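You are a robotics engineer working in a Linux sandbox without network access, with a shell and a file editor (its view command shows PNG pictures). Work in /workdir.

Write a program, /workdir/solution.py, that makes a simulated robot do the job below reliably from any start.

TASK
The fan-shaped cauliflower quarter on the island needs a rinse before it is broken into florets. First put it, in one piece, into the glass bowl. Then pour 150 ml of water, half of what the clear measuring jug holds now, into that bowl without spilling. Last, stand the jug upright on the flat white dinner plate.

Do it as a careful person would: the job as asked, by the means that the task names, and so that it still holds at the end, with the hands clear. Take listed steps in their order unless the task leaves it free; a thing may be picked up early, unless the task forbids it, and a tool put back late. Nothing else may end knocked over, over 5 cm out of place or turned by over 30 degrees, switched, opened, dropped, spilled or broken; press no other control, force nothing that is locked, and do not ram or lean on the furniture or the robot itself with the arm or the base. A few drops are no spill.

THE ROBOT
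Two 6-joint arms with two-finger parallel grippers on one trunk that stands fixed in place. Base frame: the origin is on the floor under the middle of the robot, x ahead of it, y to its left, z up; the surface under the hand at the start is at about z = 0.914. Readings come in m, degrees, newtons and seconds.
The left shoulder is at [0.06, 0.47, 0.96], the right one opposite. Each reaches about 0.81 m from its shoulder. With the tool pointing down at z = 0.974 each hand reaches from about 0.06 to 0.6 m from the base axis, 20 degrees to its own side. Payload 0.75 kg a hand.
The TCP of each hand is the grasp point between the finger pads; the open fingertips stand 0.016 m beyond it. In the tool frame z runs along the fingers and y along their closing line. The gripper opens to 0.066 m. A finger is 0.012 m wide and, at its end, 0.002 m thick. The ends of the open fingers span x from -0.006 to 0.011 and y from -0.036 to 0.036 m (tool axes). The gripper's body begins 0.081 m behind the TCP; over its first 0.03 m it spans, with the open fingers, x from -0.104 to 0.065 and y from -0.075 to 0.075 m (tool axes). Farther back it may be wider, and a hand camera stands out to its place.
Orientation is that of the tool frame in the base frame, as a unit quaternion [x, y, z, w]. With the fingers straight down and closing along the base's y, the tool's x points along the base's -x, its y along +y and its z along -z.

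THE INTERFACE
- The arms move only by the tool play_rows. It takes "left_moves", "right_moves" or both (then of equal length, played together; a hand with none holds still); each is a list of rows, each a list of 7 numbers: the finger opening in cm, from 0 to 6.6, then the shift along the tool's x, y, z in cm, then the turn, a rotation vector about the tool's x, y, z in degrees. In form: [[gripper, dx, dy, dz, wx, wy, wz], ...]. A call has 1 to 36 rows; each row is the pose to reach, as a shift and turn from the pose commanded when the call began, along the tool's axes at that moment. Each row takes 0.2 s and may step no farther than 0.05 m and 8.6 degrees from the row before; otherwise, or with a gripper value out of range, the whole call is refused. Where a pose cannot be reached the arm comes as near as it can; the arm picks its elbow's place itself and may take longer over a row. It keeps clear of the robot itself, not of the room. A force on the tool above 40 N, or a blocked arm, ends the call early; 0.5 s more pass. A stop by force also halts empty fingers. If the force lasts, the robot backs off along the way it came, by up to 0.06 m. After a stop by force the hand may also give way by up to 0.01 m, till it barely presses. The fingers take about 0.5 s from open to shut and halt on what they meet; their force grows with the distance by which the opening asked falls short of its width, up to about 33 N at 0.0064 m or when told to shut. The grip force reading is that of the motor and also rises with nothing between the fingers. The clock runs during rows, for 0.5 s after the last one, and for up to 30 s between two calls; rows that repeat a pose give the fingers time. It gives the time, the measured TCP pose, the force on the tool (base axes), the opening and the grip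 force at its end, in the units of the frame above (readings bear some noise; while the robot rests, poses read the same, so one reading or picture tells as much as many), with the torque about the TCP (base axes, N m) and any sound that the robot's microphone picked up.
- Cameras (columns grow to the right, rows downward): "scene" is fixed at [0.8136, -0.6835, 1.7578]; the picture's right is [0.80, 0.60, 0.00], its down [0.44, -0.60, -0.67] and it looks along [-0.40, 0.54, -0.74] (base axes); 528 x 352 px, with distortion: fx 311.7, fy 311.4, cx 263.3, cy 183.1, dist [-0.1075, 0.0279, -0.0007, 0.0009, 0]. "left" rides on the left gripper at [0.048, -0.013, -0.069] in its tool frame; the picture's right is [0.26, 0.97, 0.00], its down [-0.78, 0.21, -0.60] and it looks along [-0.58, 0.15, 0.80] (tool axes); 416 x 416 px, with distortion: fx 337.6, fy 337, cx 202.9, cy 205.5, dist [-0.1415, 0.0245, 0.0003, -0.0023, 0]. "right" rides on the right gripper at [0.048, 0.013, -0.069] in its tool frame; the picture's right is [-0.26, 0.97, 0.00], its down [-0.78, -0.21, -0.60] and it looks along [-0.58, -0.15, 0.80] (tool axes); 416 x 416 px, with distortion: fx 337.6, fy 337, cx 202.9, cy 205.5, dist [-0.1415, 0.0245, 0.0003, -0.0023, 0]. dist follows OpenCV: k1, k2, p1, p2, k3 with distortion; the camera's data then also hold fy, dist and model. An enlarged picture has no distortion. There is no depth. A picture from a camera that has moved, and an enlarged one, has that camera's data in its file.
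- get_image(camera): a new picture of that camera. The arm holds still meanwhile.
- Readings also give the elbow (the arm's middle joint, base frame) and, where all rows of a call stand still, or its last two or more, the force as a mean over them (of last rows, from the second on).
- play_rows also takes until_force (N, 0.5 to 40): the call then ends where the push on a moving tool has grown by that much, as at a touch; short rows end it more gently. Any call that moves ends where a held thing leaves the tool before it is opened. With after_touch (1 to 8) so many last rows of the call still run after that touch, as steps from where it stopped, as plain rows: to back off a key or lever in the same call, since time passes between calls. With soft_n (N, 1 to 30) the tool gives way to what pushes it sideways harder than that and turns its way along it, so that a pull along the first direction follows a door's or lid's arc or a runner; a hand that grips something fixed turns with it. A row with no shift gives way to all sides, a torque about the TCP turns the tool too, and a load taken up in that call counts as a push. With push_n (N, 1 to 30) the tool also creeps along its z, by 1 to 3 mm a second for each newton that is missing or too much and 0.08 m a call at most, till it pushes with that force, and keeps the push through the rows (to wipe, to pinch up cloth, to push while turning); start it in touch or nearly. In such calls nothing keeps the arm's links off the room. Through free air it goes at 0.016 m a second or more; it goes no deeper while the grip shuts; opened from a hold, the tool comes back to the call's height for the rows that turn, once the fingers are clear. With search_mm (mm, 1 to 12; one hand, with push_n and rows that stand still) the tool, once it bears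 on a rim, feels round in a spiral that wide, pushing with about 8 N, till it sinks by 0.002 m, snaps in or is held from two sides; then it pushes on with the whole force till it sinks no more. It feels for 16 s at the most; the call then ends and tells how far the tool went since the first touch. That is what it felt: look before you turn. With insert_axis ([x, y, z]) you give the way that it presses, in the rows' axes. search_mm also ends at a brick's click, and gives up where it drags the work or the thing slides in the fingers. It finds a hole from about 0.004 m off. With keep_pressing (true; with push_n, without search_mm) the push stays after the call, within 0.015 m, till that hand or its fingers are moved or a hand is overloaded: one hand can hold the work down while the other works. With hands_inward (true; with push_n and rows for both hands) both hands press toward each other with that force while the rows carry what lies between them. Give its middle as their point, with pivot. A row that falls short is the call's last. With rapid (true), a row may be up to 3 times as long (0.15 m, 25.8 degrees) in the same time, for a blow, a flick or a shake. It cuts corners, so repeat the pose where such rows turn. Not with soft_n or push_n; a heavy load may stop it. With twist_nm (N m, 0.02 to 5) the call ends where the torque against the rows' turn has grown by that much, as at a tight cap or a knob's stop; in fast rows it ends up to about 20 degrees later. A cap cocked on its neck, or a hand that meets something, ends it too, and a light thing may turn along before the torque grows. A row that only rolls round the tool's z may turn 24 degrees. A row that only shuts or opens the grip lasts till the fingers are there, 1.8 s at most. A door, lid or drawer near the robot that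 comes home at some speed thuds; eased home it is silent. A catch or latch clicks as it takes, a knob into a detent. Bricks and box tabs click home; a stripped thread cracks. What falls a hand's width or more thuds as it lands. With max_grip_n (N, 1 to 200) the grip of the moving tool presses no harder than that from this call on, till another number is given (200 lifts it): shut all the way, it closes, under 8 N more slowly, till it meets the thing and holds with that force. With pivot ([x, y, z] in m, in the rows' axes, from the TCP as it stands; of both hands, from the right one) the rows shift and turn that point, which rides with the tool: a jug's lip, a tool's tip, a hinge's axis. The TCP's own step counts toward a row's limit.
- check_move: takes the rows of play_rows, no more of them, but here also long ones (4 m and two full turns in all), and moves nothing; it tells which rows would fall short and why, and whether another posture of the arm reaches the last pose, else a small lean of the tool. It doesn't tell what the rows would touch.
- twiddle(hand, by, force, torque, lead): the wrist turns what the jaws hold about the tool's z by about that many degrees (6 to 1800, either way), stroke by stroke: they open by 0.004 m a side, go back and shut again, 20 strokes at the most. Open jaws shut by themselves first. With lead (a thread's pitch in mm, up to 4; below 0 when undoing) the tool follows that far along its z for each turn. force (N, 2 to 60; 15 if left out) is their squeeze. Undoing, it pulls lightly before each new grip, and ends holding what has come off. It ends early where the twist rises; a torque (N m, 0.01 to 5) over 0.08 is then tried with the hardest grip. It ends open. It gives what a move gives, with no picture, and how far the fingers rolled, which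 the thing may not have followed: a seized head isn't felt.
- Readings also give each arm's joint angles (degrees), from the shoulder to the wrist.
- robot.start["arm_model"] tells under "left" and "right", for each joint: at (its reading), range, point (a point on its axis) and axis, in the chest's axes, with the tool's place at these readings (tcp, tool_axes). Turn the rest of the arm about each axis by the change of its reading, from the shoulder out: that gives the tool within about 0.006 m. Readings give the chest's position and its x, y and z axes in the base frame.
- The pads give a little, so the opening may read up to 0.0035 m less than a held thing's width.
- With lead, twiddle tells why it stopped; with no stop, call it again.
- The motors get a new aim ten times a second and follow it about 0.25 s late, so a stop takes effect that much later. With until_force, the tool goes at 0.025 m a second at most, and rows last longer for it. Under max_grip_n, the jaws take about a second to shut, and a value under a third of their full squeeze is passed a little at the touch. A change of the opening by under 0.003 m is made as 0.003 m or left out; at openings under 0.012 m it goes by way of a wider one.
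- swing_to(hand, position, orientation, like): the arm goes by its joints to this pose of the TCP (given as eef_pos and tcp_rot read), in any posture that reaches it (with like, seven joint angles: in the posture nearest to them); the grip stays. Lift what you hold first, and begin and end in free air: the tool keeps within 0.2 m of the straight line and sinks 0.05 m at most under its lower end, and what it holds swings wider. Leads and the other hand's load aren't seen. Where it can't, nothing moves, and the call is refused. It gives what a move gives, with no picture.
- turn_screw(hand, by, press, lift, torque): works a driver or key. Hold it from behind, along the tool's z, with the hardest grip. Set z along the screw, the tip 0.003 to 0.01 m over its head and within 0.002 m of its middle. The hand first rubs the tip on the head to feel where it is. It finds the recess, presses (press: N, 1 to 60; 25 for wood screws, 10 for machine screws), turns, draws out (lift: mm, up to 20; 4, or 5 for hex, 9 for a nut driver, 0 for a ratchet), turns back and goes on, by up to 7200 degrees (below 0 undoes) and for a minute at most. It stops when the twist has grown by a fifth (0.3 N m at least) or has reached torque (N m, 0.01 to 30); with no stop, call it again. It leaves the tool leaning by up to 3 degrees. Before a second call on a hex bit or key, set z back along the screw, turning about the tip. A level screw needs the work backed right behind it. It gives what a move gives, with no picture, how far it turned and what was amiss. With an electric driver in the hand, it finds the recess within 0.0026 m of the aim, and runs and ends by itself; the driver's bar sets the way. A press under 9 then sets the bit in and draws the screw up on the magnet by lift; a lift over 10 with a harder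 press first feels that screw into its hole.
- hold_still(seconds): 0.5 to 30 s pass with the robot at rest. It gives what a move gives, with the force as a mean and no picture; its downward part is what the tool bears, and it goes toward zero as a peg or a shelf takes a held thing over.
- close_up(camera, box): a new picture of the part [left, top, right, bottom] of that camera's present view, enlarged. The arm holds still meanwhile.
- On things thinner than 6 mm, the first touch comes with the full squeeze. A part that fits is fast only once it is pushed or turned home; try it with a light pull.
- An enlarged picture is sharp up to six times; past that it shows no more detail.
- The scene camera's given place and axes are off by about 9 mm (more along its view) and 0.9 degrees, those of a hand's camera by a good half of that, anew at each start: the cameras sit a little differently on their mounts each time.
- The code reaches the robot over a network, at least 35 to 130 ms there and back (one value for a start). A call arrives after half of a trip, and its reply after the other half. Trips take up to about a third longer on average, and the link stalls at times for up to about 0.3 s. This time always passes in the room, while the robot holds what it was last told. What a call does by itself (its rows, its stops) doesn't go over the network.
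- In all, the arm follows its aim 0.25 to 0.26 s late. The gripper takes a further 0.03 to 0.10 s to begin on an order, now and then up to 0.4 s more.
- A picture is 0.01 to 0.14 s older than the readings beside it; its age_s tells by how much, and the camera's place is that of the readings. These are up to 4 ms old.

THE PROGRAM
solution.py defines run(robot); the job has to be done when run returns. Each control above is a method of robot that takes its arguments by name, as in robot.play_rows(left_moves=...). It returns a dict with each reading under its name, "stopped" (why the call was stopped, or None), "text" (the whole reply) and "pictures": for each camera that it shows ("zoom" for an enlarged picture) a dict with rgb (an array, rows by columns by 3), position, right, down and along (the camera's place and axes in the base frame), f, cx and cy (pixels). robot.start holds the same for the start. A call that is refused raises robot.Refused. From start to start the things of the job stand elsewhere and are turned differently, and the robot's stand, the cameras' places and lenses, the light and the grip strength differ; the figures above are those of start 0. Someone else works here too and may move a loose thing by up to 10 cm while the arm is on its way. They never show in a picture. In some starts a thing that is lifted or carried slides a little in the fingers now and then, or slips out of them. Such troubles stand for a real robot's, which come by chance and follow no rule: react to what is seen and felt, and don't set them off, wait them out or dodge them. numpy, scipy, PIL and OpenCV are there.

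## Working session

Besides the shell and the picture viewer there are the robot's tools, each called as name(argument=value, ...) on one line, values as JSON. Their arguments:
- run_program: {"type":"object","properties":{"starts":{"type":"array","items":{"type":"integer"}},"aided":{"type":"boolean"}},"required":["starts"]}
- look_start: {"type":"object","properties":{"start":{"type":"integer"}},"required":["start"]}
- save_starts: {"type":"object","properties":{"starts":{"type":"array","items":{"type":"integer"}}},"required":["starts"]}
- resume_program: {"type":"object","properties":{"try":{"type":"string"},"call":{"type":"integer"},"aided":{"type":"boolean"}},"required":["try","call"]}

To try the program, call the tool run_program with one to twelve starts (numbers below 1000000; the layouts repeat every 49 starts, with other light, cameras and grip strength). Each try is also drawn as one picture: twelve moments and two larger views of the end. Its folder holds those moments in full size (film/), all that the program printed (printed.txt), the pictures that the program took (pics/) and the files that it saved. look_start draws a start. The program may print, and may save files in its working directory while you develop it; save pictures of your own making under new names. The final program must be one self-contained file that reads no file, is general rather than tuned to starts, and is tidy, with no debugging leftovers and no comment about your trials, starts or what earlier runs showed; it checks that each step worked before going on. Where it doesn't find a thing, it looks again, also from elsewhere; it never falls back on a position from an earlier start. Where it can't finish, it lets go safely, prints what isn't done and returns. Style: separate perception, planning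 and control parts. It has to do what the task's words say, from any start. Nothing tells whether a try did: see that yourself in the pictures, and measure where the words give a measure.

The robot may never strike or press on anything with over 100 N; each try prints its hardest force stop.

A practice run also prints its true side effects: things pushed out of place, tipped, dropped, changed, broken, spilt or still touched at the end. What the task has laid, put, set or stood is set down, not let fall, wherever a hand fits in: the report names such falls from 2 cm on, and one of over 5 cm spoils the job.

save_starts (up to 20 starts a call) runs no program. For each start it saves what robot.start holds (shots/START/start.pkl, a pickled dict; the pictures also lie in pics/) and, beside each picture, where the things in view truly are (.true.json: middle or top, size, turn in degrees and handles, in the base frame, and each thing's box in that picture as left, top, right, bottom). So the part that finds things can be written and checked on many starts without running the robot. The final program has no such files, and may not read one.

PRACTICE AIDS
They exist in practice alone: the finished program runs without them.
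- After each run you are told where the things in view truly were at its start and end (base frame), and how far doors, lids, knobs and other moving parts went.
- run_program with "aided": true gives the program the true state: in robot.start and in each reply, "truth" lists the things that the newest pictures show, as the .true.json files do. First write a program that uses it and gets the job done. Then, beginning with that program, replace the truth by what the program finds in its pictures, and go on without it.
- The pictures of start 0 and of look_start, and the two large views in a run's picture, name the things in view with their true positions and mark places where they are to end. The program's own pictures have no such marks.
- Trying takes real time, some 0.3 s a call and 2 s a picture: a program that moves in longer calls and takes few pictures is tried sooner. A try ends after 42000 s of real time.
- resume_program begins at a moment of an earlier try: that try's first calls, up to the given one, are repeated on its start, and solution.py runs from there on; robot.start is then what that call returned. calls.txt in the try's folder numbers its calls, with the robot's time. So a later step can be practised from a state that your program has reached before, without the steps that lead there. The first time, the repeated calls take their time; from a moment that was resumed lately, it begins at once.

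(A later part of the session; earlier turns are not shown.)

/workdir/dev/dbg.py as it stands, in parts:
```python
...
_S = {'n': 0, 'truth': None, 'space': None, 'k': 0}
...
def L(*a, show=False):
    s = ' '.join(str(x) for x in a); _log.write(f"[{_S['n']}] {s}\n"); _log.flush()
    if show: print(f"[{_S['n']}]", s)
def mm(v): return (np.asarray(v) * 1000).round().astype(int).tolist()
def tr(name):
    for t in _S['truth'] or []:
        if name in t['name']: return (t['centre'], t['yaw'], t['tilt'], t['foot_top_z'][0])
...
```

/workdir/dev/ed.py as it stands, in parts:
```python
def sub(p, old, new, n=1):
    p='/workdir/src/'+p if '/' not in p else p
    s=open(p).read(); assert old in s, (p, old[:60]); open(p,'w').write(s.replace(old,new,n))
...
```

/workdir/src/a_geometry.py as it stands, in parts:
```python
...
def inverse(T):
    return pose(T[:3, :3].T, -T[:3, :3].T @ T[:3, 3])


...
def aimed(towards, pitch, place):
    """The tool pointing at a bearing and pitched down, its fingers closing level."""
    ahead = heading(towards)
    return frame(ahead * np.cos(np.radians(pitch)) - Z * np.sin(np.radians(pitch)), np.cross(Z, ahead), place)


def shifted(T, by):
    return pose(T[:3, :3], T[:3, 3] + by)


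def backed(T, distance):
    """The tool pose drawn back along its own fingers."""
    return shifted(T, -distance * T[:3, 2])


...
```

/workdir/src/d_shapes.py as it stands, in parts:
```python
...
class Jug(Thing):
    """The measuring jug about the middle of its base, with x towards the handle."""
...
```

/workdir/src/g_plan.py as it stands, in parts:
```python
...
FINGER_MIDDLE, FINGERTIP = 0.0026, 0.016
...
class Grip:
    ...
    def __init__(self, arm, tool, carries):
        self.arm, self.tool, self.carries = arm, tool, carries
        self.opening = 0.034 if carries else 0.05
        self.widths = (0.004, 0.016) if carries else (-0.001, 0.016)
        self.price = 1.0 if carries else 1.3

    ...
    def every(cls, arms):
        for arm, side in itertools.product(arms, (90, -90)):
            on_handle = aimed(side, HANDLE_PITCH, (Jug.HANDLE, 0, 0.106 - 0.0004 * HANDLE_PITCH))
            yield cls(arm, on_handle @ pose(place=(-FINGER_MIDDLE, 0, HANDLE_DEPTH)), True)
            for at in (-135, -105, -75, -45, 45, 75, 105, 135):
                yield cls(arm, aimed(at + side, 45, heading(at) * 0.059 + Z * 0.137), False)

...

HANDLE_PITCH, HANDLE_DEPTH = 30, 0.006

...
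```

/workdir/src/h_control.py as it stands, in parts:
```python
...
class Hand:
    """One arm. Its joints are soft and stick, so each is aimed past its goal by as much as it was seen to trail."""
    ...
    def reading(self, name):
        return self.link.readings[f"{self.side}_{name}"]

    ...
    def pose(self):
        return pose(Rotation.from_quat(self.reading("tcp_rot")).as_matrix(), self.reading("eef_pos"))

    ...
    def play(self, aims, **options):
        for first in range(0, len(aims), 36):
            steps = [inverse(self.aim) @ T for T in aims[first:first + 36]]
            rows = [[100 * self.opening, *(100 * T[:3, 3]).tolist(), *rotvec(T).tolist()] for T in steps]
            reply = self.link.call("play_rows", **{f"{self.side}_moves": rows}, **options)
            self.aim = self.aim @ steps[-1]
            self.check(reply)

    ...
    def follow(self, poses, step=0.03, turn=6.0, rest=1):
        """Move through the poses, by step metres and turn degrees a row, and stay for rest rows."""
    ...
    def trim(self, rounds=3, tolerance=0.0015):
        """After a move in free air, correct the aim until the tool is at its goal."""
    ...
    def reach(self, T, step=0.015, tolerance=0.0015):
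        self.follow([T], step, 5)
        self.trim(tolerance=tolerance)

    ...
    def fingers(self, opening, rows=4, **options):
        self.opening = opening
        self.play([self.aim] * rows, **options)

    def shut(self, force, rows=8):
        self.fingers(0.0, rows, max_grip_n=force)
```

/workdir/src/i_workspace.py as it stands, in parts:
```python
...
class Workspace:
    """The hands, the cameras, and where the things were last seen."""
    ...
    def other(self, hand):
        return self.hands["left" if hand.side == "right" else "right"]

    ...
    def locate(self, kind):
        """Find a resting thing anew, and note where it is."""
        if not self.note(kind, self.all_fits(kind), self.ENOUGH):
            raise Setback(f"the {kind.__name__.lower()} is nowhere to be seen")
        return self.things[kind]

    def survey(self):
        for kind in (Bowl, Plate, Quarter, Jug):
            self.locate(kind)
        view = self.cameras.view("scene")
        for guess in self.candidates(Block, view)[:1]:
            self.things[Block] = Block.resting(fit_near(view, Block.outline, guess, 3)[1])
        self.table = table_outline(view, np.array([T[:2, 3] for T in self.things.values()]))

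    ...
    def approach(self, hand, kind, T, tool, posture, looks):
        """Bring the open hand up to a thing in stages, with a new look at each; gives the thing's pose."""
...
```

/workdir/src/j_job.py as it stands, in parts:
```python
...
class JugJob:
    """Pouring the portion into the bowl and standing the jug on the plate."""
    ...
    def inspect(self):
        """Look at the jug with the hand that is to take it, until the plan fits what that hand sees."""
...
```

```bash
cd /workdir; cat src/c_edges.py src/e_find.py src/ee_cameras.py
```

```text
# ----------------------------------------------------------------------------
# Perception: pictures, and outlines fitted to their edges
# ----------------------------------------------------------------------------

# What an edge looks like: the mix of log colour channels that falls when it is
# crossed outwards, or None for any step or thin line.
PALE = (-0.7, 0.0, 1.0)
DARK = (-1.0, 0.0, 0.0)
LINE = None


class View:
    """A picture with its camera; doubt is how far the camera's height (m) and tilt (degrees) may be off."""

    def __init__(self, picture, doubt=(0.009, 1.0)):
        self.doubt = doubt
        axes = np.column_stack([picture[k] for k in ("right", "down", "along")])
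        self.pose = pose(Rotation.from_matrix(axes).as_matrix(), picture["position"])
        self.focal = np.array([picture["f"], picture.get("fy", picture["f"])], float)
        self.centre = np.array([picture["cx"], picture["cy"]], float)
        self.lens = np.array(picture.get("dist", np.zeros(5)), float)
        self.rgb = np.asarray(picture["rgb"])
        self.size = np.array(self.rgb.shape[1::-1])
        self.log = cv2.GaussianBlur(np.log(self.rgb.astype(np.float32) + 15), (0, 0), 0.6)
        self.hidden = np.zeros(self.rgb.shape[:2], bool)
        self.edges = {}

    @property
    def eye(self):
        return self.pose[:3, 3]

    def project(self, points):
        local = apply(inverse(self.pose), points)
        depth = np.maximum(local[..., 2], 1e-3)
        x, y = local[..., 0] / depth, local[..., 1] / depth
        k1, k2, p1, p2 = self.lens[:4]
        r2 = np.minimum(x * x + y * y, 2.0)
        scale = 1 + k1 * r2 + k2 * r2 * r2
        u = x * scale + 2 * p1 * x * y + p2 * (r2 + 2 * x * x)
        v = y * scale + p1 * (r2 + 2 * y * y) + 2 * p2 * x * y
        return np.stack([u, v], -1) * self.focal + self.centre

    def hide_arm(self, balls):
        """Disregard what is dark in and around the balls that cover an arm."""
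        discs = np.zeros(self.hidden.shape, np.uint8)
        for ball in balls[apply(inverse(self.pose), balls[:, :3])[:, 2] > 0.05]:
            u, v = np.clip(self.project(ball[:3]), -5000, 5000).astype(int).tolist()
            cv2.circle(discs, (u, v), int(self.scale(ball[:3]) * (ball[3] + 0.02)), 1, -1)
        dark = ndimage.binary_opening((discs > 0) & (self.log.max(axis=2) < np.log(110)), iterations=2)
        self.hidden |= ndimage.binary_dilation(dark, iterations=4)

    def hide_solid(self, corners):
        """Disregard the part of the picture that a convex solid covers."""
        cover = np.zeros(self.hidden.shape, np.uint8)
        cv2.fillConvexPoly(cover, cv2.convexHull(self.project(corners).astype(np.int32)), 1)
        self.hidden |= ndimage.binary_dilation(cover, iterations=5)

    def scale(self, point):
        """Pixels to the metre at a point."""
        return self.focal[0] / max((point - self.eye) @ self.pose[:3, 2], 0.02)

    def frames(self, pixels, margin=2):
        return np.all((pixels > margin) & (pixels < self.size - 1 - margin), axis=-1)

    def shows(self, pixels):
        u, v = np.moveaxis(np.clip(pixels, 0, self.size - 1).astype(int), -1, 0)
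        return self.frames(pixels) & ~self.hidden[v, u]

    def sample(self, pixels, image=None):
        image = self.log if image is None else image
        grid = pixels.reshape(len(pixels), -1, 2).astype(np.float32)
        values = cv2.remap(image, grid, None, cv2.INTER_LINEAR, borderMode=cv2.BORDER_REPLICATE)
        return values.reshape(pixels.shape[:-1] + image.shape[2:])

    def edge_profiles(self, pixels, normals, kind, reach):
        """Edge strength (0 to 1) at each offset from -reach to reach along the normals."""
        across = np.arange(-reach - 4, reach + 5)
        line = pixels[:, None] + across[None, :, None] * normals[:, None]
        sideways = normals[:, None, ::-1] * (1, -1)
        strip = np.mean([self.sample(line + s * sideways) for s in (-3, -1.5, 0, 1.5, 3)], axis=0)
        if kind is LINE:
            slope = ndimage.gaussian_filter1d(strip, 0.8, axis=1, order=1)
            bend = ndimage.correlate1d(strip, [-0.3, -0.15, 0.9, -0.15, -0.3], axis=1)
            energy = np.sqrt(np.mean(slope ** 2 + bend ** 2, axis=2))
            half = 0.025
        else:
            energy = np.maximum(-ndimage.gaussian_filter1d(strip @ kind, 0.8, axis=1, order=1), 0)
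            half = 0.04
        crest = energy / (ndimage.maximum_filter1d(energy, 5, axis=1) + 1e-9)
        strength = energy ** 2 / (energy ** 2 + half ** 2) * crest ** 4
        return (strength * self.shows(line))[:, 4:-4]

    def edge_maps(self, kind, slack):
        """For each of 12 directions of the normal, how clearly such an edge passes within slack pixels."""
        if kind not in self.edges:
            image = self.log if kind is LINE else self.log @ np.float32(kind)[:, None]
            du, dv, duu, duv, dvv = (ndimage.gaussian_filter(image, (0.7, 0.7, 0), order=order) for order in
                                     ((0, 1, 0), (1, 0, 0), (0, 2, 0), (1, 1, 0), (2, 0, 0)))
            maps = []
            for c, s, _ in heading(np.arange(12) * 30.0).astype(np.float32):
                stroke = np.zeros((7, 7), np.float32)
                for k in np.linspace(-3, 3, 13):
                    stroke[round(3 + k * c), round(3 - k * s)] += 1 / 13
                slope = cv2.filter2D(c * du + s * dv, -1, stroke)
                if kind is LINE:
                    bend = cv2.filter2D(c * c * duu + 2 * c * s * duv + s * s * dvv, -1, stroke)
                    power = np.mean(slope ** 2 + bend ** 2, axis=2) / 0.025 ** 2
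                else:
                    power = np.minimum(slope, 0) ** 2 / 0.04 ** 2
                maps.append(power / (power + 1) * ~self.hidden)
            self.edges[kind] = maps
        disc = cv2.getStructuringElement(cv2.MORPH_ELLIPSE, (2 * slack + 1,) * 2)
        maps = np.array([cv2.dilate(m, disc) for m in self.edges[kind]])
        return maps - 0.35 * (np.roll(maps, 3, axis=0) + np.roll(maps, -3, axis=0))


class Curve:
    """Points on an edge, each with the edge's direction and a direction that leads outwards."""

    def __init__(self, points, along, outward, kind):
        self.points, self.along, self.outward, self.kind = points, along, outward, kind

    @classmethod
    def through(cls, corners, inside, kind, spacing=0.003):
        """The polyline through the corners; inside is a point on its inner side."""
        corners = np.asarray(corners, float)
        points, along = [], []
        for a, b in zip(corners, corners[1:]):
            count = max(1, round(np.linalg.norm(b - a) / spacing))
            points += [a + (b - a) * (i + 0.5) / count for i in range(count)]
            along += [unit(b - a)] * count
        return cls(np.array(points), np.array(along), unit(np.array(points) - inside), kind)

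    @classmethod
    def ring(cls, radius, height, kind, count=72):
        outward = heading(np.arange(count) * 360 / count)
        points = outward * np.reshape(radius, (-1, 1)) + Z * height
        return cls(points, unit(np.roll(points, -1, 0) - np.roll(points, 1, 0)), outward, kind)

    def part(self, keep, outward=None):
        outward = self.outward[keep] if outward is None else np.tile(outward, (keep.sum(), 1))
        return Curve(self.points[keep], self.along[keep], outward, self.kind)

    def tube(self, eye, axis, half_along_axis, half_across):
        """The two edges that the eye sees of a bar of oval section which follows this curve."""
        sideways = unit(np.cross(self.along, eye - self.points))
        across = np.cross(self.along, axis)
        edge = ((sideways @ axis)[:, None] * axis * half_along_axis ** 2
                + np.sum(sideways * across, axis=1, keepdims=True) * across * half_across ** 2)
        edge /= np.sqrt(np.sum(edge * sideways, axis=1, keepdims=True))
        return [Curve(self.points + s * edge, self.along, s * sideways, self.kind) for s in (-1, 1)]

    def seen(self, view, T):
        """Pixels and outward normals of the curve on a thing at pose T."""
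        pixels, ahead, out = view.project(apply(T, [self.points, self.points + 1e-4 * self.along,
                                                    self.points + 1e-4 * self.outward]))
        normals = unit(ahead - pixels)[:, ::-1] * (1, -1)
        flip = np.sum(normals * (out - pixels), axis=1) < 0
        return pixels, np.where(flip[:, None], -normals, normals)


def outline_of(shape, view, T):
    return shape(apply(inverse(T), view.eye))


def agreement(view, shape, T, slack=1):
    """How well (0 to 1) the shape's outline at pose T lies on the picture's edges."""
    total = count = 0
    for curve in outline_of(shape, view, T):
        pixels, normals = curve.seen(view, T)
        total += view.edge_profiles(pixels, normals, curve.kind, slack).max(axis=1).sum()
        count += np.where(view.shows(pixels), 1.0, 0.3).sum()
    return total / max(count, 1)


def align(view, shape, placed, spread, widest):
    """Pull an outline onto the picture's edges, searching ever more narrowly from widest pixels down.

    placed(x) is the thing's pose for the unknowns x, expected at 0 with the given spread.
    """
    spread = np.asarray(spread, float)
    x = np.zeros(len(spread))
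    for width in (w for w in (12, 10, 8, 6, 4, 3, 2, 1.5, 1, 1) if w <= widest):
        T = placed(x * spread)
        nudged = [placed((x + 0.01 * e) * spread) for e in np.eye(len(x))]
        offsets = np.arange(-int(3 * width), int(3 * width) + 1)
        slopes, profiles = [], []
        for curve in outline_of(shape, view, T):
            pixels, normals = curve.seen(view, T)
            moved = view.project(np.array([apply(N, curve.points) for N in nudged])) - pixels
            slopes.append(np.sum(moved * normals, axis=2).T / 0.01)
            profiles.append(view.edge_profiles(pixels, normals, curve.kind, offsets[-1]))
        slope, profile = np.vstack(slopes), np.vstack(profiles)
        step = np.zeros(len(x))
        for _ in range(5):
            pull = profile * np.exp(-0.5 * ((offsets - (slope @ step)[:, None]) / width) ** 2)
            mass = pull.sum(axis=1) + 1e-9
            weight = 0.3 * mass / (mass + 0.3) / width ** 2
            target = pull @ offsets / mass
            step = np.linalg.solve(slope.T @ (slope * weight[:, None]) + np.eye(len(x)),
                                   slope.T @ (weight * target) - x)
        x = x + step
    return placed(x * spread)


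def scan(view, shape, guesses, reach, step, keep):
    """Slide each guessed pose over a level grid; the best places, well apart, come first."""
    middle = guesses[0][:3, 3]
    slack = max(1, round(0.6 * step * view.scale(middle)))
    xs, ys = (np.arange(-r, r + step / 2, step) for r in np.broadcast_to(reach, 2))
    grid = np.stack(np.broadcast_arrays(xs[:, None], ys, 0.0), -1).reshape(-1, 3)
    grid = grid[view.frames(view.project(middle + grid), -40)]
    tiles = np.round(grid / 0.2) @ (1000, 1, 0)
    scores, maps = np.zeros((len(guesses), len(grid))), {}
    for (i, guess), tile in itertools.product(enumerate(guesses), np.unique(tiles)):
        shifts = grid[tiles == tile]
        T = shifted(guess, shifts.mean(axis=0))
        total = count = 0
        for curve in outline_of(shape, view, T):
            if curve.kind not in maps:
                maps[curve.kind] = view.edge_maps(curve.kind, slack)
            normals = curve.seen(view, T)[1][::2]
            direction = np.round(np.arctan2(normals[:, 1], normals[:, 0]) * 6 / np.pi).astype(int) % 12
            pixels = view.project(apply(guess, curve.points[::2]) + shifts[:, None])
            u, v = np.moveaxis(np.clip(pixels + 0.5, 0, view.size - 1).astype(int), -1, 0)
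            shown = view.shows(pixels)
            total = total + np.sum(maps[curve.kind][direction, v, u] * shown, axis=1)
            count = count + np.sum(np.where(shown, 1.0, 0.4), axis=1)
        scores[i, tiles == tile] = total / count
    found = []
    while len(found) < keep and scores.size and scores.max() > 0:
        i, j = np.unravel_index(scores.argmax(), scores.shape)
        found.append((scores[i, j], shifted(guesses[i], grid[j])))
        alike = np.array([gap(guesses[i], g)[1] < 25 for g in guesses])
        scores[np.ix_(alike, np.linalg.norm(grid - grid[j], axis=1) < 4 * step)] = 0
    return found


# ----------------------------------------------------------------------------
# Perception: finding things in a picture
# ----------------------------------------------------------------------------


def camera_mount_error(view, tool):
    """The correction, in the tool frame, that puts the open fingers where their camera sees them."""
    fits = [align(view, finger_outline, lambda x: tool @ pose(place=x + guess), [0.005] * 3, 10)
            for guess in itertools.product((-0.005, 0, 0.005), (-0.003, 0.003), (0,))]
    return inverse(max(fits, key=lambda T: agreement(view, finger_outline, T))) @ tool


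def fit_near(view, shape, T, width=8, shift=0.02, rise=0.0, spin=15.0, lean=0.0):
    """The agreement and pose of a thing near T, seen by a camera whose place and tilt are a little off."""
    def placed(x):
        near = turned(shifted(T, x[:3]), x[3:6], T[:3, 3] + x[:3])
        skewed = turned(near, (x[6], x[7], 0), view.eye)
        return shifted(skewed, (near - skewed)[:3, 3] * (1, 1, 0))

    height, tilt = view.doubt
    fitted = align(view, shape, placed, [shift, shift, np.hypot(height, rise), lean, lean, spin, tilt, tilt], width)
    return agreement(view, shape, fitted), fitted


def fit_around(view, shape, guesses, reach, rise=0.0, **freedom):
    """Like fit_near, for a thing that lies within reach of one of the guesses."""
    distance = np.linalg.norm(guesses[0][:3, 3] - view.eye)
    sway = np.hypot(np.hypot(view.doubt[0], rise), distance * np.radians(view.doubt[1]))
    heights = (0, -1.3 * sway, 1.3 * sway) if sway > 0.03 * distance else (0,)
    step = max(6 / view.scale(guesses[0][:3, 3]), reach / 16)
    found = scan(view, shape, [shifted(T, Z * h) for T in guesses for h in heights], reach, step, 6)
    starts = [T for _, T in found] + guesses[:1]
    return max((fit_near(view, shape, T, 10, rise=rise, **freedom) for T in starts), key=lambda fit: fit[0])


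def fit_quarter(view, guess, reach):
    """Like fit_around, for a quarter in either resting pose; it looks alike in both, so the guessed one is favoured."""
    fits = [fit_around(view, Quarter.outline, spins(Quarter.resting(pose(turn, guess[:3, 3])), range(0, 360, 15)),
                       reach, lean=1.0) for turn in (np.eye(3), Quarter.PROPPED)]
    return max(fits, key=lambda fit: fit[0] + 0.08 * (Quarter.propped(fit[1]) == Quarter.propped(guess)))


def fit_jug(view, shape, guess, reach):
    """Like fit_around, for a jug that may be turned any way: its body first, then its handle."""
    fit = fit_around(view, shape, spins(guess, range(0, 360, 30)), reach)
    ways = spins(fit[1], range(0, 360, 2))
    scores = []
    for T in ways:
        sides = Jug.BAR.tube(apply(inverse(T), view.eye), Y, *Jug.BAR_SECTION)
        scores.append(np.mean(np.min([view.edge_profiles(*side.seen(view, T), LINE, 2).max(axis=1)
                                      for side in sides], axis=0)))
    peaks = np.where(scores >= ndimage.maximum_filter1d(scores, 11, mode="wrap"), scores, 0)
    fits = [fit_near(view, shape, ways[i], 3, spin=3) for i in np.argsort(-peaks)[:3]]
    return max(fits + [fit], key=lambda f: f[0])


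def water_level(view, T, low, high):
    """The agreement and height of the water's surface in the jug at T, which stands about upright."""
    eye = apply(inverse(T), view.eye)
    level = inverse(upright_turn(T)) @ T

    def surface(height):
        top = Jug.water(eye, height)[0]
        top = Curve(top.points - Z * height, top.along, top.outward, top.kind)
        return (lambda _: [top]), pose(level[:3, :3], apply(T, Z * height))

    heights = np.arange(low, high, 0.0005)
    best = heights[np.argmax([agreement(view, *surface(h), slack=2) for h in heights])]
    shape, flat = surface(best)
    top = align(view, shape, lambda x: turned(shifted(flat, T[:3, 2] * x[0]), (x[1], x[2], 0), flat[:3, 3]),
                [0.003, 2, 2], 4)
    floor = align(view, lambda e: Jug.water(e, best)[1:], lambda x: shifted(T, T[:3, 2] * x[0]), [0.001], 2)
    return agreement(view, shape, top), float(apply(inverse(floor), top[:3, 3])[2])


def table_outline(view, feet):
    """The corners of the table's top: the wood around the feet of the things that stand on it."""
    cell = 0.01
    axes = [np.arange(low - 0.3, high + 0.3, cell) for low, high in zip(feet.min(axis=0), feet.max(axis=0))]
    grid = np.stack(np.broadcast_arrays(axes[0][:, None], axes[1], TABLE), -1)
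    pixels = view.project(grid)
    colour = view.sample(pixels)
    among = np.zeros(grid.shape[:2], np.uint8)
    cv2.fillConvexPoly(among, cv2.convexHull(((feet - grid[0, 0, :2]) / cell)[:, ::-1].astype(np.int32)), 1)
    warmth = colour[..., 0] - colour[..., 2]
    bare = (among > 0) & (warmth > np.median(warmth[among > 0]) - 0.1)
    off = colour - np.median(colour[bare & (colour[..., 1] >= np.median(colour[bare][:, 1]))], axis=0)
    wood = (np.abs(off.mean(axis=2)) < 0.2) & (np.ptp(off, axis=2) < 0.2) & view.shows(pixels)
    labels = ndimage.label(ndimage.binary_opening(wood, iterations=2))[0]
    top = np.isin(labels, labels[among > 0]) & (labels > 0)
    return cv2.convexHull(np.vstack([grid[top][:, :2], feet]).astype(np.float32))


def paleness(view, centre, radius):
    """The share of a level disc that shows cauliflower white instead of wood or glass."""
    points = np.vstack([centre + heading(np.arange(0, 360, 15.0)) * r for r in np.linspace(0.2, 1, 5) * radius])
    pixels = view.project(points)
    colour = view.sample(pixels[None])[0]
    wood = np.median(view.sample(view.project(centre + heading(np.arange(0, 360, 5.0)) * 0.13)[None])[0], axis=0)
    shown = view.shows(pixels)
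    return np.sum(((colour - wood) @ PALE > 0.15) & shown) / max(shown.sum(), 0.5 * len(points))


class Cameras:
    """Takes pictures and gives them as Views in the frame in which the hands move."""

    def __init__(self, link, hands):
        self.link, self.hands = link, hands
        self.scene_shift = np.zeros(3)
        self.wide = {name: View(picture) for name, picture in link.readings["pictures"].items()}
        self.scene = self.wide["scene"].pose
        self.mount_error = {side: camera_mount_error(self.wide[side], hand.pose) for side, hand in hands.items()}
        self.on_tool = {side: self.mount_error[side] @ inverse(hand.pose) @ self.wide[side].pose
                        for side, hand in hands.items()}

    def present(self, camera):
        """A View that has the camera's present pose."""
        self.wide[camera].pose = (shifted(self.scene, self.scene_shift) if camera == "scene"
                                  else self.hands[camera].pose @ self.on_tool[camera])
        return self.wide[camera]

    def faces(self, camera, point):
        wide = self.present(camera)
        return wide.frames(wide.project(point), 15)

    def box(self, camera, point, radius):
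        """The part of the camera's picture that shows a ball around the point."""
        wide = self.present(camera)
        half = wide.size / wide.size[1] * np.clip(radius * wide.scale(point), wide.size[1] / 12, wide.size[1] / 2)
        middle = np.clip(wide.project(point), half, wide.size - half)
        return np.concatenate([middle - half, middle + half]).astype(int).tolist()

    def view(self, camera, point=None, radius=None):
        """A new picture, enlarged around the point if one is given."""
        if point is None:
            picture = self.link.call("get_image", camera=camera)["pictures"][camera]
        else:
            picture = self.link.call("close_up", camera=camera, box=self.box(camera, point, radius))["pictures"]["zoom"]
        if camera == "scene":
            view = View(picture)
            view.pose = shifted(view.pose, self.scene_shift)
        else:
            view, tool = View(picture, (0.005, 3.0)), self.hands[camera].pose
            view.pose = tool @ self.mount_error[camera] @ inverse(tool) @ view.pose
            for corners in finger_solids(self.hands[camera].width):
                view.hide_solid(apply(tool, corners))
        for hand in self.hands.values():
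            if hand.side != camera:
                view.hide_arm(hand.balls())
        return view
```

```bash
cd /workdir; cat src/d_shapes.py; cat dev/dbg.py dev/x1.py dev/x2.py dev/mkd.sh dev/lg.sh dev/ed.py
```

```text
# ----------------------------------------------------------------------------
# Perception: the shapes of the things
# ----------------------------------------------------------------------------


def finger_outline(_eye):
    """The open fingers as their own camera sees them (tool frame)."""
    corners = np.array([(10.7, 42.9, 0), (8.3, 32.9, 16), (-3, 33.5, 16), (-9.7, 33.5, -25)]) / 1000
    return [Curve.through(corners * (1, side, 1), np.array([0.003, side * 0.037, 0]), DARK, 0.0012)
            for side in (-1, 1)]


def finger_solids(opening):
    """The corners of the two fingers (tool frame)."""
    corners = np.array([(8.3, 0, 16), (-3, 0, 16), (-9.7, 0, -25), (-14, 0, -50), (10.7, 10, 0), (15, 26, -26),
                        (5, 40, -50)]) / 1000
    return [(corners + Y * opening / 2) * (1, side, 1) for side in (-1, 1)]


class Thing:
    """A kind of thing: its outline, the cone that covers it (SOLID) and the ball that shows all of it (SIZE)."""

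    SOLID = SIZE = None

    @classmethod
    def resting(cls, T):
        """The pose on the table that is nearest to T."""
        return standing(T[:3, 3])

    @classmethod
    def middle(cls, T):
        return apply(T, Z * cls.SOLID[2] / 2)

    @classmethod
    def search(cls, place, _level):
        """The poses and the outline with which to look for it in a wide picture."""
        return [standing(place)], cls.outline


class Quarter(Thing):
    """The cauliflower quarter about its centre of mass, lying on its curd.

    Two fan-shaped cut faces and the flat coring cut between them, over a round curd.
    It also rests propped on its broad end, with the floret at its narrow end raised.
    """

    HEIGHT = 0.038
    PROPPED, PROPPED_HEIGHT = rotation((50.1, 18.2, -0.6)), 0.047
    SOLID = (0.06, 0.065, 0.12)
    SIZE = 0.08
    RIMS = [np.array(rim) / 1000 for rim in (
        [(48, -31, 40), (56, -32, 29), (62, -30, 18), (65, -24, 7), (66, -17, -3), (61, -4, -11),
         (57, 6, -15), (51, 16, -16), (45, 20, -12), (44, 26, -17), (41, 32, -20), (29, 46, -16),
         (20, 53, -11), (12, 57, -3), (7, 56, 6), (0, 65, 8), (-9, 73, 12), (-15, 73, 21), (-23, 69, 36)],
        [(-23, 69, 36), (-30, 68, 29), (-36, 65, 22), (-41, 57, 15), (-45, 47, 9), (-44, 38, 8),
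         (-50, 37, 3), (-54, 32, -3), (-57, 21, -9), (-60, 12, -13), (-58, 2, -13), (-55, -3, -11),
         (-57, -10, -14), (-55, -24, -15), (-50, -37, -12), (-43, -48, -7), (-35, -51, 1),
         (-30, -57, 5), (-21, -60, 14), (-13, -59, 22), (-9, -55, 27)],
        [(-9, -55, 27), (0, -53, 29), (10, -47, 32), (20, -45, 34), (29, -41, 36), (41, -39, 38),
         (48, -31, 40)])]
    NORMALS = unit([(0.717, 0.520, 0.464), (-0.714, -0.130, 0.688), (-0.181, -0.093, 0.979)])
    OFFSETS = np.array([0.0370, 0.0323, 0.0335])
    CURD = np.array([
        (15, -29, -35), (-22, 22, -33), (-20, -19, -38), (6, 31, -33), (-29, -36, -31), (16, -48, 2),
        (-36, 14, -32), (-33, -55, -6), (-37, 56, 5), (22, -50, 14), (-40, 20, -28), (25, 32, -29),
        (-4, 60, -6), (-46, -38, -20), (-7, 5, -38), (-48, -13, -23), (28, 41, -22)]) / 1000
    POINTS = np.vstack([CURD] + RIMS)
    RIM_CURVES = [Curve.through(rim, rim.mean(axis=0), PALE) for rim in RIMS]

    @classmethod
    def propped(cls, T):
        return tilt_of(T) > 25

    @classmethod
    def resting(cls, T):
        return pose(T[:3, :3], (*T[:2, 3], TABLE + (cls.PROPPED_HEIGHT if cls.propped(T) else cls.HEIGHT)))

    @classmethod
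    def middle(cls, T):
        return T[:3, 3]

    @classmethod
    def search(cls, place, _level):
        return [T for turn in (np.eye(3), cls.PROPPED)
                for T in spins(cls.resting(pose(turn, place)), range(0, 360, 30))], cls.outline

    @classmethod
    def outline(cls, eye):
        facing = (cls.NORMALS @ eye - cls.OFFSETS) / np.linalg.norm(eye) > 0.1
        curves = list(itertools.compress(cls.RIM_CURVES, facing))
        for fan, rim in zip(facing, cls.RIMS[:2]):
            if fan != facing[2]:
                curves.append(Curve.through(rim[[0, -1]], np.zeros(3), PALE))
        if facing[0] and facing[2]:
            curves.append(Curve.through(cls.RIMS[0][[0, -1]], np.zeros(3), LINE))
        local = apply(inverse(frame(-eye, np.roll(eye, 1) + X, eye)), cls.POINTS)
        hull = cv2.convexHull((local[:, :2] / local[:, 2:]).astype(np.float32), returnPoints=False).ravel()
        on_seen_rim = np.concatenate([np.zeros(len(cls.CURD), bool)]
                                     + [np.full(len(rim), f) for rim, f in zip(cls.RIMS, facing)])
        for pair in zip(hull, np.roll(hull, 1)):
            ends = cls.POINTS[list(pair)]
            if not on_seen_rim[list(pair)].all() and np.linalg.norm(ends[0] - ends[1]) < 0.08:
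                curves.append(Curve.through(ends, np.zeros(3), PALE, 0.005))
        return curves


class Bowl(Thing):
    """The glass bowl about the middle of its foot: a thick rim above a foot ring."""

    RIM, FOOT = Curve.ring(0.0993, 0.091, PALE), Curve.ring(0.0444, 0.0048, PALE, 36)
    INSIDE = ((0.0, 0.04, 0.055, 0.068, 0.081, 0.093), (0.009, 0.009, 0.017, 0.032, 0.058, 0.094))
    SOLID = (0.075, 0.106, 0.1)
    SIZE = 0.11

    @classmethod
    def outline(cls, eye):
        return cls.RIM.tube(eye, Z, 0.0028, 0.006) + cls.FOOT.tube(eye, Z, 0.0005, 0.0068)


class Plate(Thing):
    FLOOR, FLOOR_RADIUS = 0.008, 0.077
    EDGES = [Curve.ring(0.135, 0.024, PALE, 90), Curve.ring(FLOOR_RADIUS, 0.0064, LINE, 24)]
    SOLID = (0.135, 0.135, 0.026)
    SIZE = 0.14

    @classmethod
    def outline(cls, _eye):
        return cls.EDGES


class Block(Thing):
    """The round chopping block, which only has to be kept clear of."""

    EDGES = [Curve.ring(0.202, 0.079, LINE, 120)]
    SOLID = (0.205, 0.205, 0.082)
    SIZE = 0.21

    @classmethod
    def outline(cls, _eye):
        return cls.EDGES


class Jug(Thing):
    """The measuring jug about the middle of its base, with x towards the handle."""

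    FOOT, TOP, HEIGHT = 0.0517, 0.060, 0.1434
    LIP = np.array([-0.0723, 0, HEIGHT])
    HANDLE = 0.0965
    FLOOR, BORE, FLARE = 0.0024, 0.049, 0.042
    SOLID = (0.053, 0.065, 0.145)
    SIZE = 0.1
    RIM = Curve.ring(TOP + 0.0123 * np.exp(-((np.arange(72) * 5 - 180) / 16) ** 2), HEIGHT, LINE)
    BAR = Curve.through([(TOP, 0, 0.1286)]
                        + [(0.0794 + 0.018 * np.sin(a), 0, 0.1104 + 0.018 * np.cos(a))
                           for a in np.radians(np.arange(0, 91, 15))]
                        + [(0.0946, 0, 0.031)], np.zeros(3), LINE, 0.004)
    BAR_SECTION = (0.0094, 0.005)
    BALLS = np.array([(*(heading(a) * r + Z * z), 0.01) for a in range(0, 360, 30)
                      for r, z in ((0.042, 0.01), (0.044, 0.04), (0.046, 0.07), (0.05, 0.134))]
                     + [(0.095, 0, 0.04, 0.01), (0.095, 0, 0.08, 0.01), (-0.062, 0, 0.134, 0.01)])

    @classmethod
    def resting(cls, T):
        return standing(T[:3, 3], yaw_of(T))

    @classmethod
    def search(cls, place, level):
        rim = Curve.ring(cls.TOP, cls.HEIGHT, LINE, 48)
        return [standing(place)], lambda eye: [rim] + cls.walls(eye) + cls.water(eye, level)

    @classmethod
    def walls(cls, eye):
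        base = Curve.ring(cls.FOOT, 0.001, LINE)
        slope = (cls.TOP - cls.FOOT) / cls.HEIGHT
        aside = np.degrees(np.arccos(np.clip((cls.FOOT + slope * eye[2]) / np.hypot(*eye[:2]), -1, 1)))
        flanks = [Curve.through([heading(bearing(eye) + s * aside) * (cls.FOOT + slope * z) + Z * z
                                 for z in (0, 0.115)], Z * 0.05, LINE, 0.005) for s in (-1, 1)]
        return [base.part(base.outward @ eye > 0)] + flanks

    @classmethod
    def outline(cls, eye):
        return [cls.RIM] + cls.walls(eye) + cls.BAR.tube(eye, Y, *cls.BAR_SECTION)

    @classmethod
    def water(cls, eye, level):
        """The darker band that the water's side shows: its upper edge and its near lower edge."""
        top = Curve.ring(cls.BORE + cls.FLARE * (level - cls.FLOOR), level, DARK)
        near = top.outward @ unit(eye * (1, 1, 0))
        return [top.part(np.abs(near) > 0.35, Z), Curve.ring(cls.BORE, cls.FLOOR, DARK).part(near > 0.35, -Z)]

    @classmethod
    def filled(cls, level):
        return lambda eye: cls.outline(eye) + cls.water(eye, level)

    @classmethod
    def volume(cls, level, tilt=0.0):
        """Millilitres under a water surface that passes the lip's place at this height."""
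        z = np.linspace(cls.FLOOR, cls.HEIGHT, 600)
        radius = cls.BORE + cls.FLARE * (z - cls.FLOOR)
        shore = cls.LIP[0] + (level - z) / max(np.tan(np.radians(tilt)), 1e-6)
        angle = np.arccos(np.clip(-shore / radius, -1, 1))
        return float(np.mean(radius ** 2 * (angle - np.sin(2 * angle) / 2)) * (z[-1] - z[0]) * 1e6)

    @classmethod
    def level(cls, volume):
        levels = np.linspace(cls.FLOOR, cls.HEIGHT, 50)
        return float(np.interp(volume, [cls.volume(h) for h in levels], levels))

    @classmethod
    def tilt_leaving(cls, volume):
        """The tilt at which all but this many millilitres run out."""
        tilts = np.arange(80.0, 30, -1)
        return float(np.interp(volume, [cls.volume(cls.HEIGHT, t) for t in tilts], tilts))




# ======== debug hooks (dev only) ========
import time as _time, traceback as _tb, pickle as _pk
_S = {'n': 0, 'truth': None, 'space': None, 'k': 0}
_log = open('log.txt', 'w')
def L(*a, show=False):
    s = ' '.join(str(x) for x in a); _log.write(f"[{_S['n']}] {s}\n"); _log.flush()
    if show: print(f"[{_S['n']}]", s)
def mm(v): return (np.asarray(v) * 1000).round().astype(int).tolist()
def tr(name):
    for t in _S['truth'] or []:
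        if name in t['name']: return (t['centre'], t['yaw'], t['tilt'], t['foot_top_z'][0])
def desc(T): return f"{T[:3,3].round(3).tolist()} yaw {yaw_of(T):.0f} tilt {tilt_of(T):.1f}"
def _wrap(cls, name):
    def deco(f):
        old = getattr(cls, name)
        setattr(cls, name, lambda self, *a, **k: f(old, self, *a, **k))
    return deco
@_wrap(Link, 'call')
def _(old, self, control, **a):
    r = old(self, control, **a); _S['n'] += 1
    if r.get('truth'): _S['truth'] = r['truth']
    if r.get('stopped'): L('STOP', r['stopped'][:200], show=True)
    return r
@_wrap(Cameras, 'view')
def _(old, self, camera, *a):
    v = old(self, camera, *a); v.tag = f"{_S['n']:03d}{camera[0]}"
    _pk.dump(dict(pose=v.pose, focal=v.focal, centre=v.centre, lens=v.lens, doubt=v.doubt, png=cv2.imencode('.png', v.rgb)[1], hidden=np.packbits(v.hidden), truth=_S['truth'], extra={k: (h.pose, h.width, h.joints) for k, h in self.hands.items()}), open(f'v{v.tag}.pkl', 'wb'))
    return v
def _dump(view, shape, T, score):
    if not hasattr(view, 'im'):
        view.im = view.rgb[:, :, ::-1].copy(); view.im[view.hidden, 0] = 120; view.row = 0
    for c in outline_of(shape, view, T):
        for u, v in np.round(c.seen(view, T)[0]).astype(int):
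            if 0 <= u < view.im.shape[1] and 0 <= v < view.im.shape[0]: view.im[v:v + 2, u:u + 2] = (0, 0, 255)
    view.row += 1; cv2.putText(view.im, f'{score:.2f}', (3, 14 + 14 * view.row), 0, .45, (0, 255, 0), 1)
    cv2.imwrite(f'o{view.tag}.jpg', view.im)
_depth = [0]
def _fitter(name, shape_of):
    old = globals()[name]
    def f(view, *a, **k):
        _depth[0] += 1
        try: r = old(view, *a, **k)
        finally: _depth[0] -= 1
        if not _depth[0] and hasattr(view, 'tag'):
            g = a[0] if name == 'fit_quarter' else a[1]; g = g[0] if isinstance(g, list) else g
            shape = shape_of(a); _dump(view, shape, r[1], r[0]); L('  fit', view.tag, getattr(shape, '__qualname__', '').split('.')[0], f'{r[0]:.2f}', desc(r[1]), 'd', mm((r[1] - g)[:3, 3]), rotvec(r[1] @ inverse(g)).round(1).tolist())
            _pk.dump((name, g, r), open(f'f{view.tag}_{view.row}.pkl', 'wb'))
        return r
    globals()[name] = f
for _n in ('fit_near', 'fit_around', 'fit_jug'): _fitter(_n, lambda a: a[0])
_fitter('fit_quarter', lambda a: Quarter.outline)
_wl = water_level
def water_level(view, T, *a):
    r = _wl(view, T, *a); _dump(view, lambda e: Jug.water(e, r[1]), T, r[0]); L('  level', view.tag, f'{r[0]:.2f} {r[1]*1000:.1f} mm {Jug.volume(r[1]):.0f} ml'); return r
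_pl = paleness
def paleness(*a):
    r = _pl(*a); L('  pale', round(r, 2)); return r
def _step(cls, name, show=False):
    @_wrap(cls, name)
    def _(old, self, *a, **k):
        L(name, '...'); _S['space'] = self if isinstance(self, Workspace) else self.space
        if name != 'let_go': _S['trace'] = {'prop_up': 'quarter', 'set_down': 'jug'}.get(name)
        try: r = old(self, *a, **k)
        except Setback as e: L(name, 'SETBACK', str(e)[:120], show=name in ('step', 'done', 'survey')); raise
        sp = self if isinstance(self, Workspace) else self.space; h = sp.holder
        L(name, 'ok', f"t={sp.link.readings['time']:.0f}", '' if h is None else f"w={h.width} g={h.reading('grip_force')} err={mm((h.pose - h.goal)[:3, 3])} F={np.linalg.norm(h.reading('contact_force')):.0f} q={h.joints.round().tolist()}", r if isinstance(r, (float, bool, np.bool_)) else '', tr('quarter' if cls is QuarterJob else 'jug'), show=show)
        return r
for _n in ('step', 'done', 'prop_up', 'pinch', 'lower', 'move_into_bowl'): _step(QuarterJob, _n)
for _n in ('step', 'done', 'take', 'turn', 'lift', 'carry', 'line_up', 'tilt', 'set_down', 'let_go'): _step(JugJob, _n)
_step(Workspace, 'survey')
@_wrap(JugJob, 'plan')
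def _(old, self):
    c = old(self); L('plan', c.grip.arm.side, 'handle' if c.grip.carries else 'rim', c.side, desc(c.path[-1]), 'h', round(c.path[1][2, 3] - TABLE, 2)); return c
@_wrap(Dosing, 'next_tilt')
def _(old, self, left):
    t = self.tilt; r = old(self, left); L(f'dose read {t and round(t,1)} left {left:.0f} goal {self.goal:.0f} next {r and round(r,1)}', show=True); return r
@_wrap(Link, 'call')
def _(old, self, control, **a):
    r = old(self, control, **a)
    if control == 'hold_still': L('  still', tr('jug'))
    elif control == 'play_rows' and _S.get('trace'):
        h = _S['space'].hands['left' if 'left_moves' in a else 'right']; L('   >', tr(_S['trace']), 'err', mm((h.pose - h.goal)[:3, 3]))
    return r
@_wrap(QuarterJob, 'choose_hand')
def _(old, self, Q, m):
    r = old(self, Q, m); L('choose', m.__name__, r[0].side, round(gap(r[1], getattr(m, 'STRAIGHT', r[1]))[1])); return r
@_wrap(Workspace, 'relate')
def _(old, self, kind, expected, ref):
    r = old(self, kind, expected, ref)
    if kind is Jug and _S['truth']:
        t, b = tr('jug'), tr('bowl' if ref is Bowl else 'plate')
        def err(s): return f"{s.score:.2f} err {mm(apply(s.pose, (.012, 0, .072)) - self.things[ref][:3, 3] * (1, 1, 0) - t[0] + np.multiply(b[0], (1, 1, 0)))} yaw {wrap(yaw_of(s.pose) - t[1]):.0f} tilt {tilt_of(s.pose):.1f}/{t[2]} injug {rotvec(inverse(expected) @ s.pose).round(1).tolist()}"
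        L('  REL', r.view.tag, err(r))
        s = self.compare('scene', kind, expected, ref)
        if s.pose is not None:
            L('  REL', s.view.tag, err(s)); water_level(s.view, s.pose, .006, self.level + .005)
    return r
_data = open('data.pkl', 'wb')
@_wrap(Hand, 'check')
def _(old, self, reply):
    _pk.dump(dict(n=_S['n'], side=self.side, aim=self.aim, goal=self.goal, pose=self.pose, q=self.joints, f=self.reading('contact_force'), m=self.reading('wrist_torque'), w=self.width, g=self.reading('grip_force'), held=_S['space'].holder is self, stop=reply['stopped'], text=reply['text'], trail=self.trail, truth=_S['truth']), _data); _data.flush()
    return old(self, reply)
_run = run
def run(robot):
    _S['truth'] = robot.start.get('truth')
    try: _run(robot)
    except Exception: L(_tb.format_exc()); L(_tb.format_exc().strip().split('\n')[-1][:150], show=True)
def run(robot):
    _S['truth'] = robot.start.get('truth')
    space = Workspace(robot); space.survey(); job = JugJob(space); job.last_rest = space.things[Jug]
    carry = job.inspect(); grip = carry.grip; hand = space.hands[grip.arm.side]; obs = space.other(hand).side
    side = 90 if grip.tool[1, 2] > 0 else -90
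    Workspace.ENOUGH = .25
    space.watch(hand, Jug.middle(space.things[Jug]), hand.arm.balls([space.things[Jug] @ grip.tool]))
    def st(tag): 
        t = tr('jug'); return f"{tag} {mm(np.subtract(t[0], t0[0]))} y{t[1]-t0[1]:.0f} t{t[2]} w{hand.width*1000:.1f}"
    for pitch, depth, z, out, opening in [(30, .011, .094, 7, .028), (30, .011, .104, 7, .028), (30, .011, .094, 7, .028)]:
        o = []
        try:
            tool = aimed(side + out * np.sign(side), pitch, (Jug.HANDLE, 0, z)) @ pose(place=(-FINGER_MIDDLE, 0, depth))
            hand.fingers(Hand.WIDE, 3)
            J = space.approach(hand, Jug, space.things[Jug], tool, carry.posture, ((0, 0, -.05 - depth),)); t0 = tr('jug'); o = []
            hand.opening = opening
            hand.reach(backed(J @ tool, 0.035)); hand.reach(J @ tool, 0.008); o.append(st('in'))
            hand.shut(200.0); o.append(st('shut')); g0, b0 = hand.goal, hand.trail
            hand.follow([shifted(g0, Z * .07)], step=.007); hand.trim(); o.append(st('up')); o.append(f"F{hand.reading('contact_force')} g{hand.reading('grip_force')}")
            hand.follow([shifted(g0, Z * .09), shifted(g0, Z * .06)] * 2, step=.03); o.append(st('shake'))
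            hand.trail = b0; hand.follow([shifted(g0, -Z * .005)], step=.006, rest=3); o.append(st('down'))
        except Setback as e: o.append(str(e)[:90])
        hand.fingers(opening); hand.follow([backed(hand.goal, .075)], step=.01); o.append(st('off'))
        L(pitch, depth, z, out, '|', *o, show=True)
        space.locate(Jug)
def run(robot):
    _S['truth'] = robot.start.get('truth')
    space = Workspace(robot); space.survey(); job = JugJob(space); job.last_rest = space.things[Jug]
    carry = job.inspect(); grip = carry.grip; hand = space.hands[grip.arm.side]
    side = 90 if grip.tool[1, 2] > 0 else -90
    Workspace.ENOUGH = .25
    tool = aimed(side + 6 * np.sign(side), 30, (Jug.HANDLE, 0, .094)) @ pose(place=(-FINGER_MIDDLE, 0, 0))
    J = space.approach(hand, Jug, space.things[Jug], tool, carry.posture, ((0, 0, -.055),)); t0 = tr('jug')
    hand.opening = .026; hand.reach(backed(J @ tool, 0.035))
    for depth in np.arange(-.021, .019, .003):
        hand.reach(backed(J @ tool, -depth), .008); p = mm(apply(inverse(J @ tool), hand.pose[:3, 3]))
        hand.shut(3.0); w = hand.width; hand.shut(200.0, 5); t = tr('jug')
        L(f"{p} w{w*1000:.1f} {hand.width*1000:.1f}", mm(np.subtract(t[0], t0[0])), t[1] - t0[1], t[2], show=True)
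        hand.fingers(.026, 3)
    hand.follow([backed(hand.goal, .075)], step=.01)
#!/bin/bash
cd /workdir; LC_ALL=C; cat $(ls src/*.py | LC_ALL=C sort) dev/dbg.py $1 > solution.py; python3 -c "import ast;exec(open('solution.py').read().split('# ======== debug')[0])"
#!/bin/bash
# lg.sh run_start from_call [to_call]
awk -v a=$2 -v b=${3:-9999} '/^\[/{n=substr($1,2)+0; if(n>=a&&n<=b && $0!~/\.\.\.$/ && $0!~/Traceback/) print}' /workdir/runs/$1/log.txt | sed 's/, /,/g; s/  */ /g' | cut -c1-190
def sub(p, old, new, n=1):
    p='/workdir/src/'+p if '/' not in p else p
    s=open(p).read(); assert old in s, (p, old[:60]); open(p,'w').write(s.replace(old,new,n))
def block(p, start, end, new):
    p='/workdir/src/'+p if '/' not in p else p
    s=open(p).read(); a=s.index(start); b=len(s) if end is None else s.index(end,a+len(start)); open(p,'w').write(s[:a]+new+s[b:])
```

```bash
cd /workdir; cat > /tmp/e.py <<'EOF'
exec(open('/workdir/dev/ed.py').read())
sub('a_geometry.py', '''    return pose(T[:3, :3].T, -T[:3, :3].T @ T[:3, 3])''', '''    return np.linalg.inv(T)''')
sub('h_control.py', '''            steps = [inverse(self.aim) @ T for T in aims[first:first + 36]]
''', '''            batch = aims[first:first + 36]
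            steps = [inverse(self.aim) @ T for T in batch]
''')
sub('h_control.py', "self.aim = self.aim @ steps[-1]", "self.aim = batch[-1]")
sub('g_plan.py', "HANDLE_PITCH, HANDLE_DEPTH = 30, 0.006", "HANDLE_PITCH, HANDLE_DEPTH, HANDLE_SPLAY = 30, -0.003, 6")
sub('g_plan.py', "aimed(side, HANDLE_PITCH,", "aimed(side + HANDLE_SPLAY * np.sign(side), HANDLE_PITCH,")
sub('g_plan.py', "self.opening = 0.034 if carries else 0.05", "self.opening = 0.028 if carries else 0.05")
EOF
python3 /tmp/e.py
cat > dev/x1.py <<'EOF'
def run(robot):
    _S['truth'] = robot.start.get('truth')
    space = Workspace(robot); space.survey(); job = JugJob(space); job.last_rest = space.things[Jug]
    carry = job.inspect(); grip = carry.grip; hand = space.hands[grip.arm.side]; obs = space.other(hand).side
    side = 90 if grip.tool[1, 2] > 0 else -90
    Workspace.ENOUGH = .25
    def st(tag): 
        t = tr('jug'); return f"{tag} {mm(np.subtract(t[0], t0[0]))} y{t[1]-t0[1]:.0f} t{t[2]} w{hand.width*1000:.1f}"
    for pitch, depth, z, out, opening in [(30, -.008, .094, 6, .028), (30, -.003, .094, 6, .028), (30, .002, .094, 6, .028)]:
        o = []
        try:
            tool = aimed(side + out * np.sign(side), pitch, (Jug.HANDLE, 0, z)) @ pose(place=(-FINGER_MIDDLE, 0, depth))
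            hand.fingers(Hand.WIDE, 3)
            J = space.approach(hand, Jug, space.things[Jug], tool, carry.posture, ((0, 0, -.05 - depth),)); t0 = tr('jug'); o = []
            hand.opening = opening
            hand.reach(backed(J @ tool, 0.035)); hand.reach(J @ tool, 0.008)
            hand.shut(200.0); o.append(st('shut')); g0, b0 = hand.goal, hand.trail
            hand.follow([shifted(g0, Z * .07)], step=.007); hand.trim(); o.append(st('up')); o.append(f"g{hand.reading('grip_force')}")
            hand.follow([shifted(g0, Z * .09), shifted(g0, Z * .06)] * 2, step=.03); o.append(st('shake'))
            hand.trail = b0; hand.follow([shifted(g0, -Z * .005)], step=.006, rest=3)
        except Setback as e: o.append(str(e)[:90])
        hand.fingers(opening); hand.follow([backed(hand.goal, .075)], step=.01); o.append(st('off'))
        L(depth, '|', *o, show=True)
        space.locate(Jug)
EOF
dev/mkd.sh dev/x1.py; python3 dev/t_routes.py 0 | tail -15
```

```text
0 3.5 r-135 lP-135 l-133 r180 1s | 1 4.4 lrim-174 lP-105 l-105 r-105 1s | 2 4.6 rrim-39 r-120 lP-120 l-120 r-120 1s | 3 3.3 r-120 rP165 r165 1s | 4 1.4 rP-60 r-60 1s | 5 2.9 r-120 rP165 r165 1s | 6 2.1 lP-135 l-135 r180 1s | 7 3.2 r-120 rP165 r165 1s | 8 2.7 lP105^ l120^ r105 1s | 9 2.8 lP-135 l-135 r180 1s | 10 4.5 rrim-24 r-120 lP-120 l-120 r-120 1s | 11 1.7 rP165 r150 1s | 12 4.0 rrim-50 rrim-140 lP-135 l-135 r165 1s | 13 2.9 lP-120 l-120 r-120 1s | 14 3.8 r-120 lP-135 l-150 r180 1s | 15 3.2 r177 lP-120 l-120 r-120 1s | 16 4.6 rrim-52 r-120 lP-135 l-135 r180 1s | 17 3.2 r-105 lP-105 l-105 r-105 1s | 18 3.2 r-120 lP-120 l-120 r-120 1s | 19 2.7 lP105^ l105^ r105 2s | 20 2.5 rrim-156 rP-60 r-60 1s | 21 3.2 r-120 lP-120 l-120 r-120 1s | 22 2.1 lP-120 l-120 r-120 1s | 23 2.7 rP-60 r-60 1s | 24 2.1 lP-120 l-120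 r-120 1s | 25 2.2 lP105^ l120^ r120 1s | 26 3.3 rrim105 rP165 r165 1s | 27 2.9 lP90^ l120^ r120 1s | 28 3.2 r-165 lP-135 l-150 r165 1s | 29 2.0 rP165 r165 1s | 30 2.2 lP-120 l-120 r-120 1s | 31 3.3 r-120 lP-120 l-135 r180 1s | 32 3.8 lrim94 lP105^ l124^ r120 1s | 33 3.2 r-90 lP-105 l-105 r-105 1s | 34 4.7 lrim-49 r-124 lP-120 l-120 r-120 1s | 35 3.4 r-135 lP-120 l-135 r165 1s | 36 2.2 lP-105 l-105 r-120 1s | 37 3.2 r-163 lP-135 l-150 r180 1s | 38 3.5 lrim-108 lP-120 l-108 r-105 1s | 39 3.3 r-120 lP-120 l-120 r-120 2s | 40 2.1 lP-135 l-150 r165 1s | 41 5.8 rrim135 r-165 lP-135 l-150 r180 1s | 42 3.2 r-120 lP-120 l-120 r-120 1s | 43 3.4 r-150 lP-135 l-150 r-165 1s | 44 2.2 lP-135 l-135 r180 1s | 45 3.5 r-120 lP-120 l-120 r-120 1s | 46 3.2 r-120 lP-120 l-120 r-120 1s | 47 2.1 lP-120 l-150 r180 1s | 48 4.5 lrim-27 r-120 lP-120 l-120 r-120 1s | 
```

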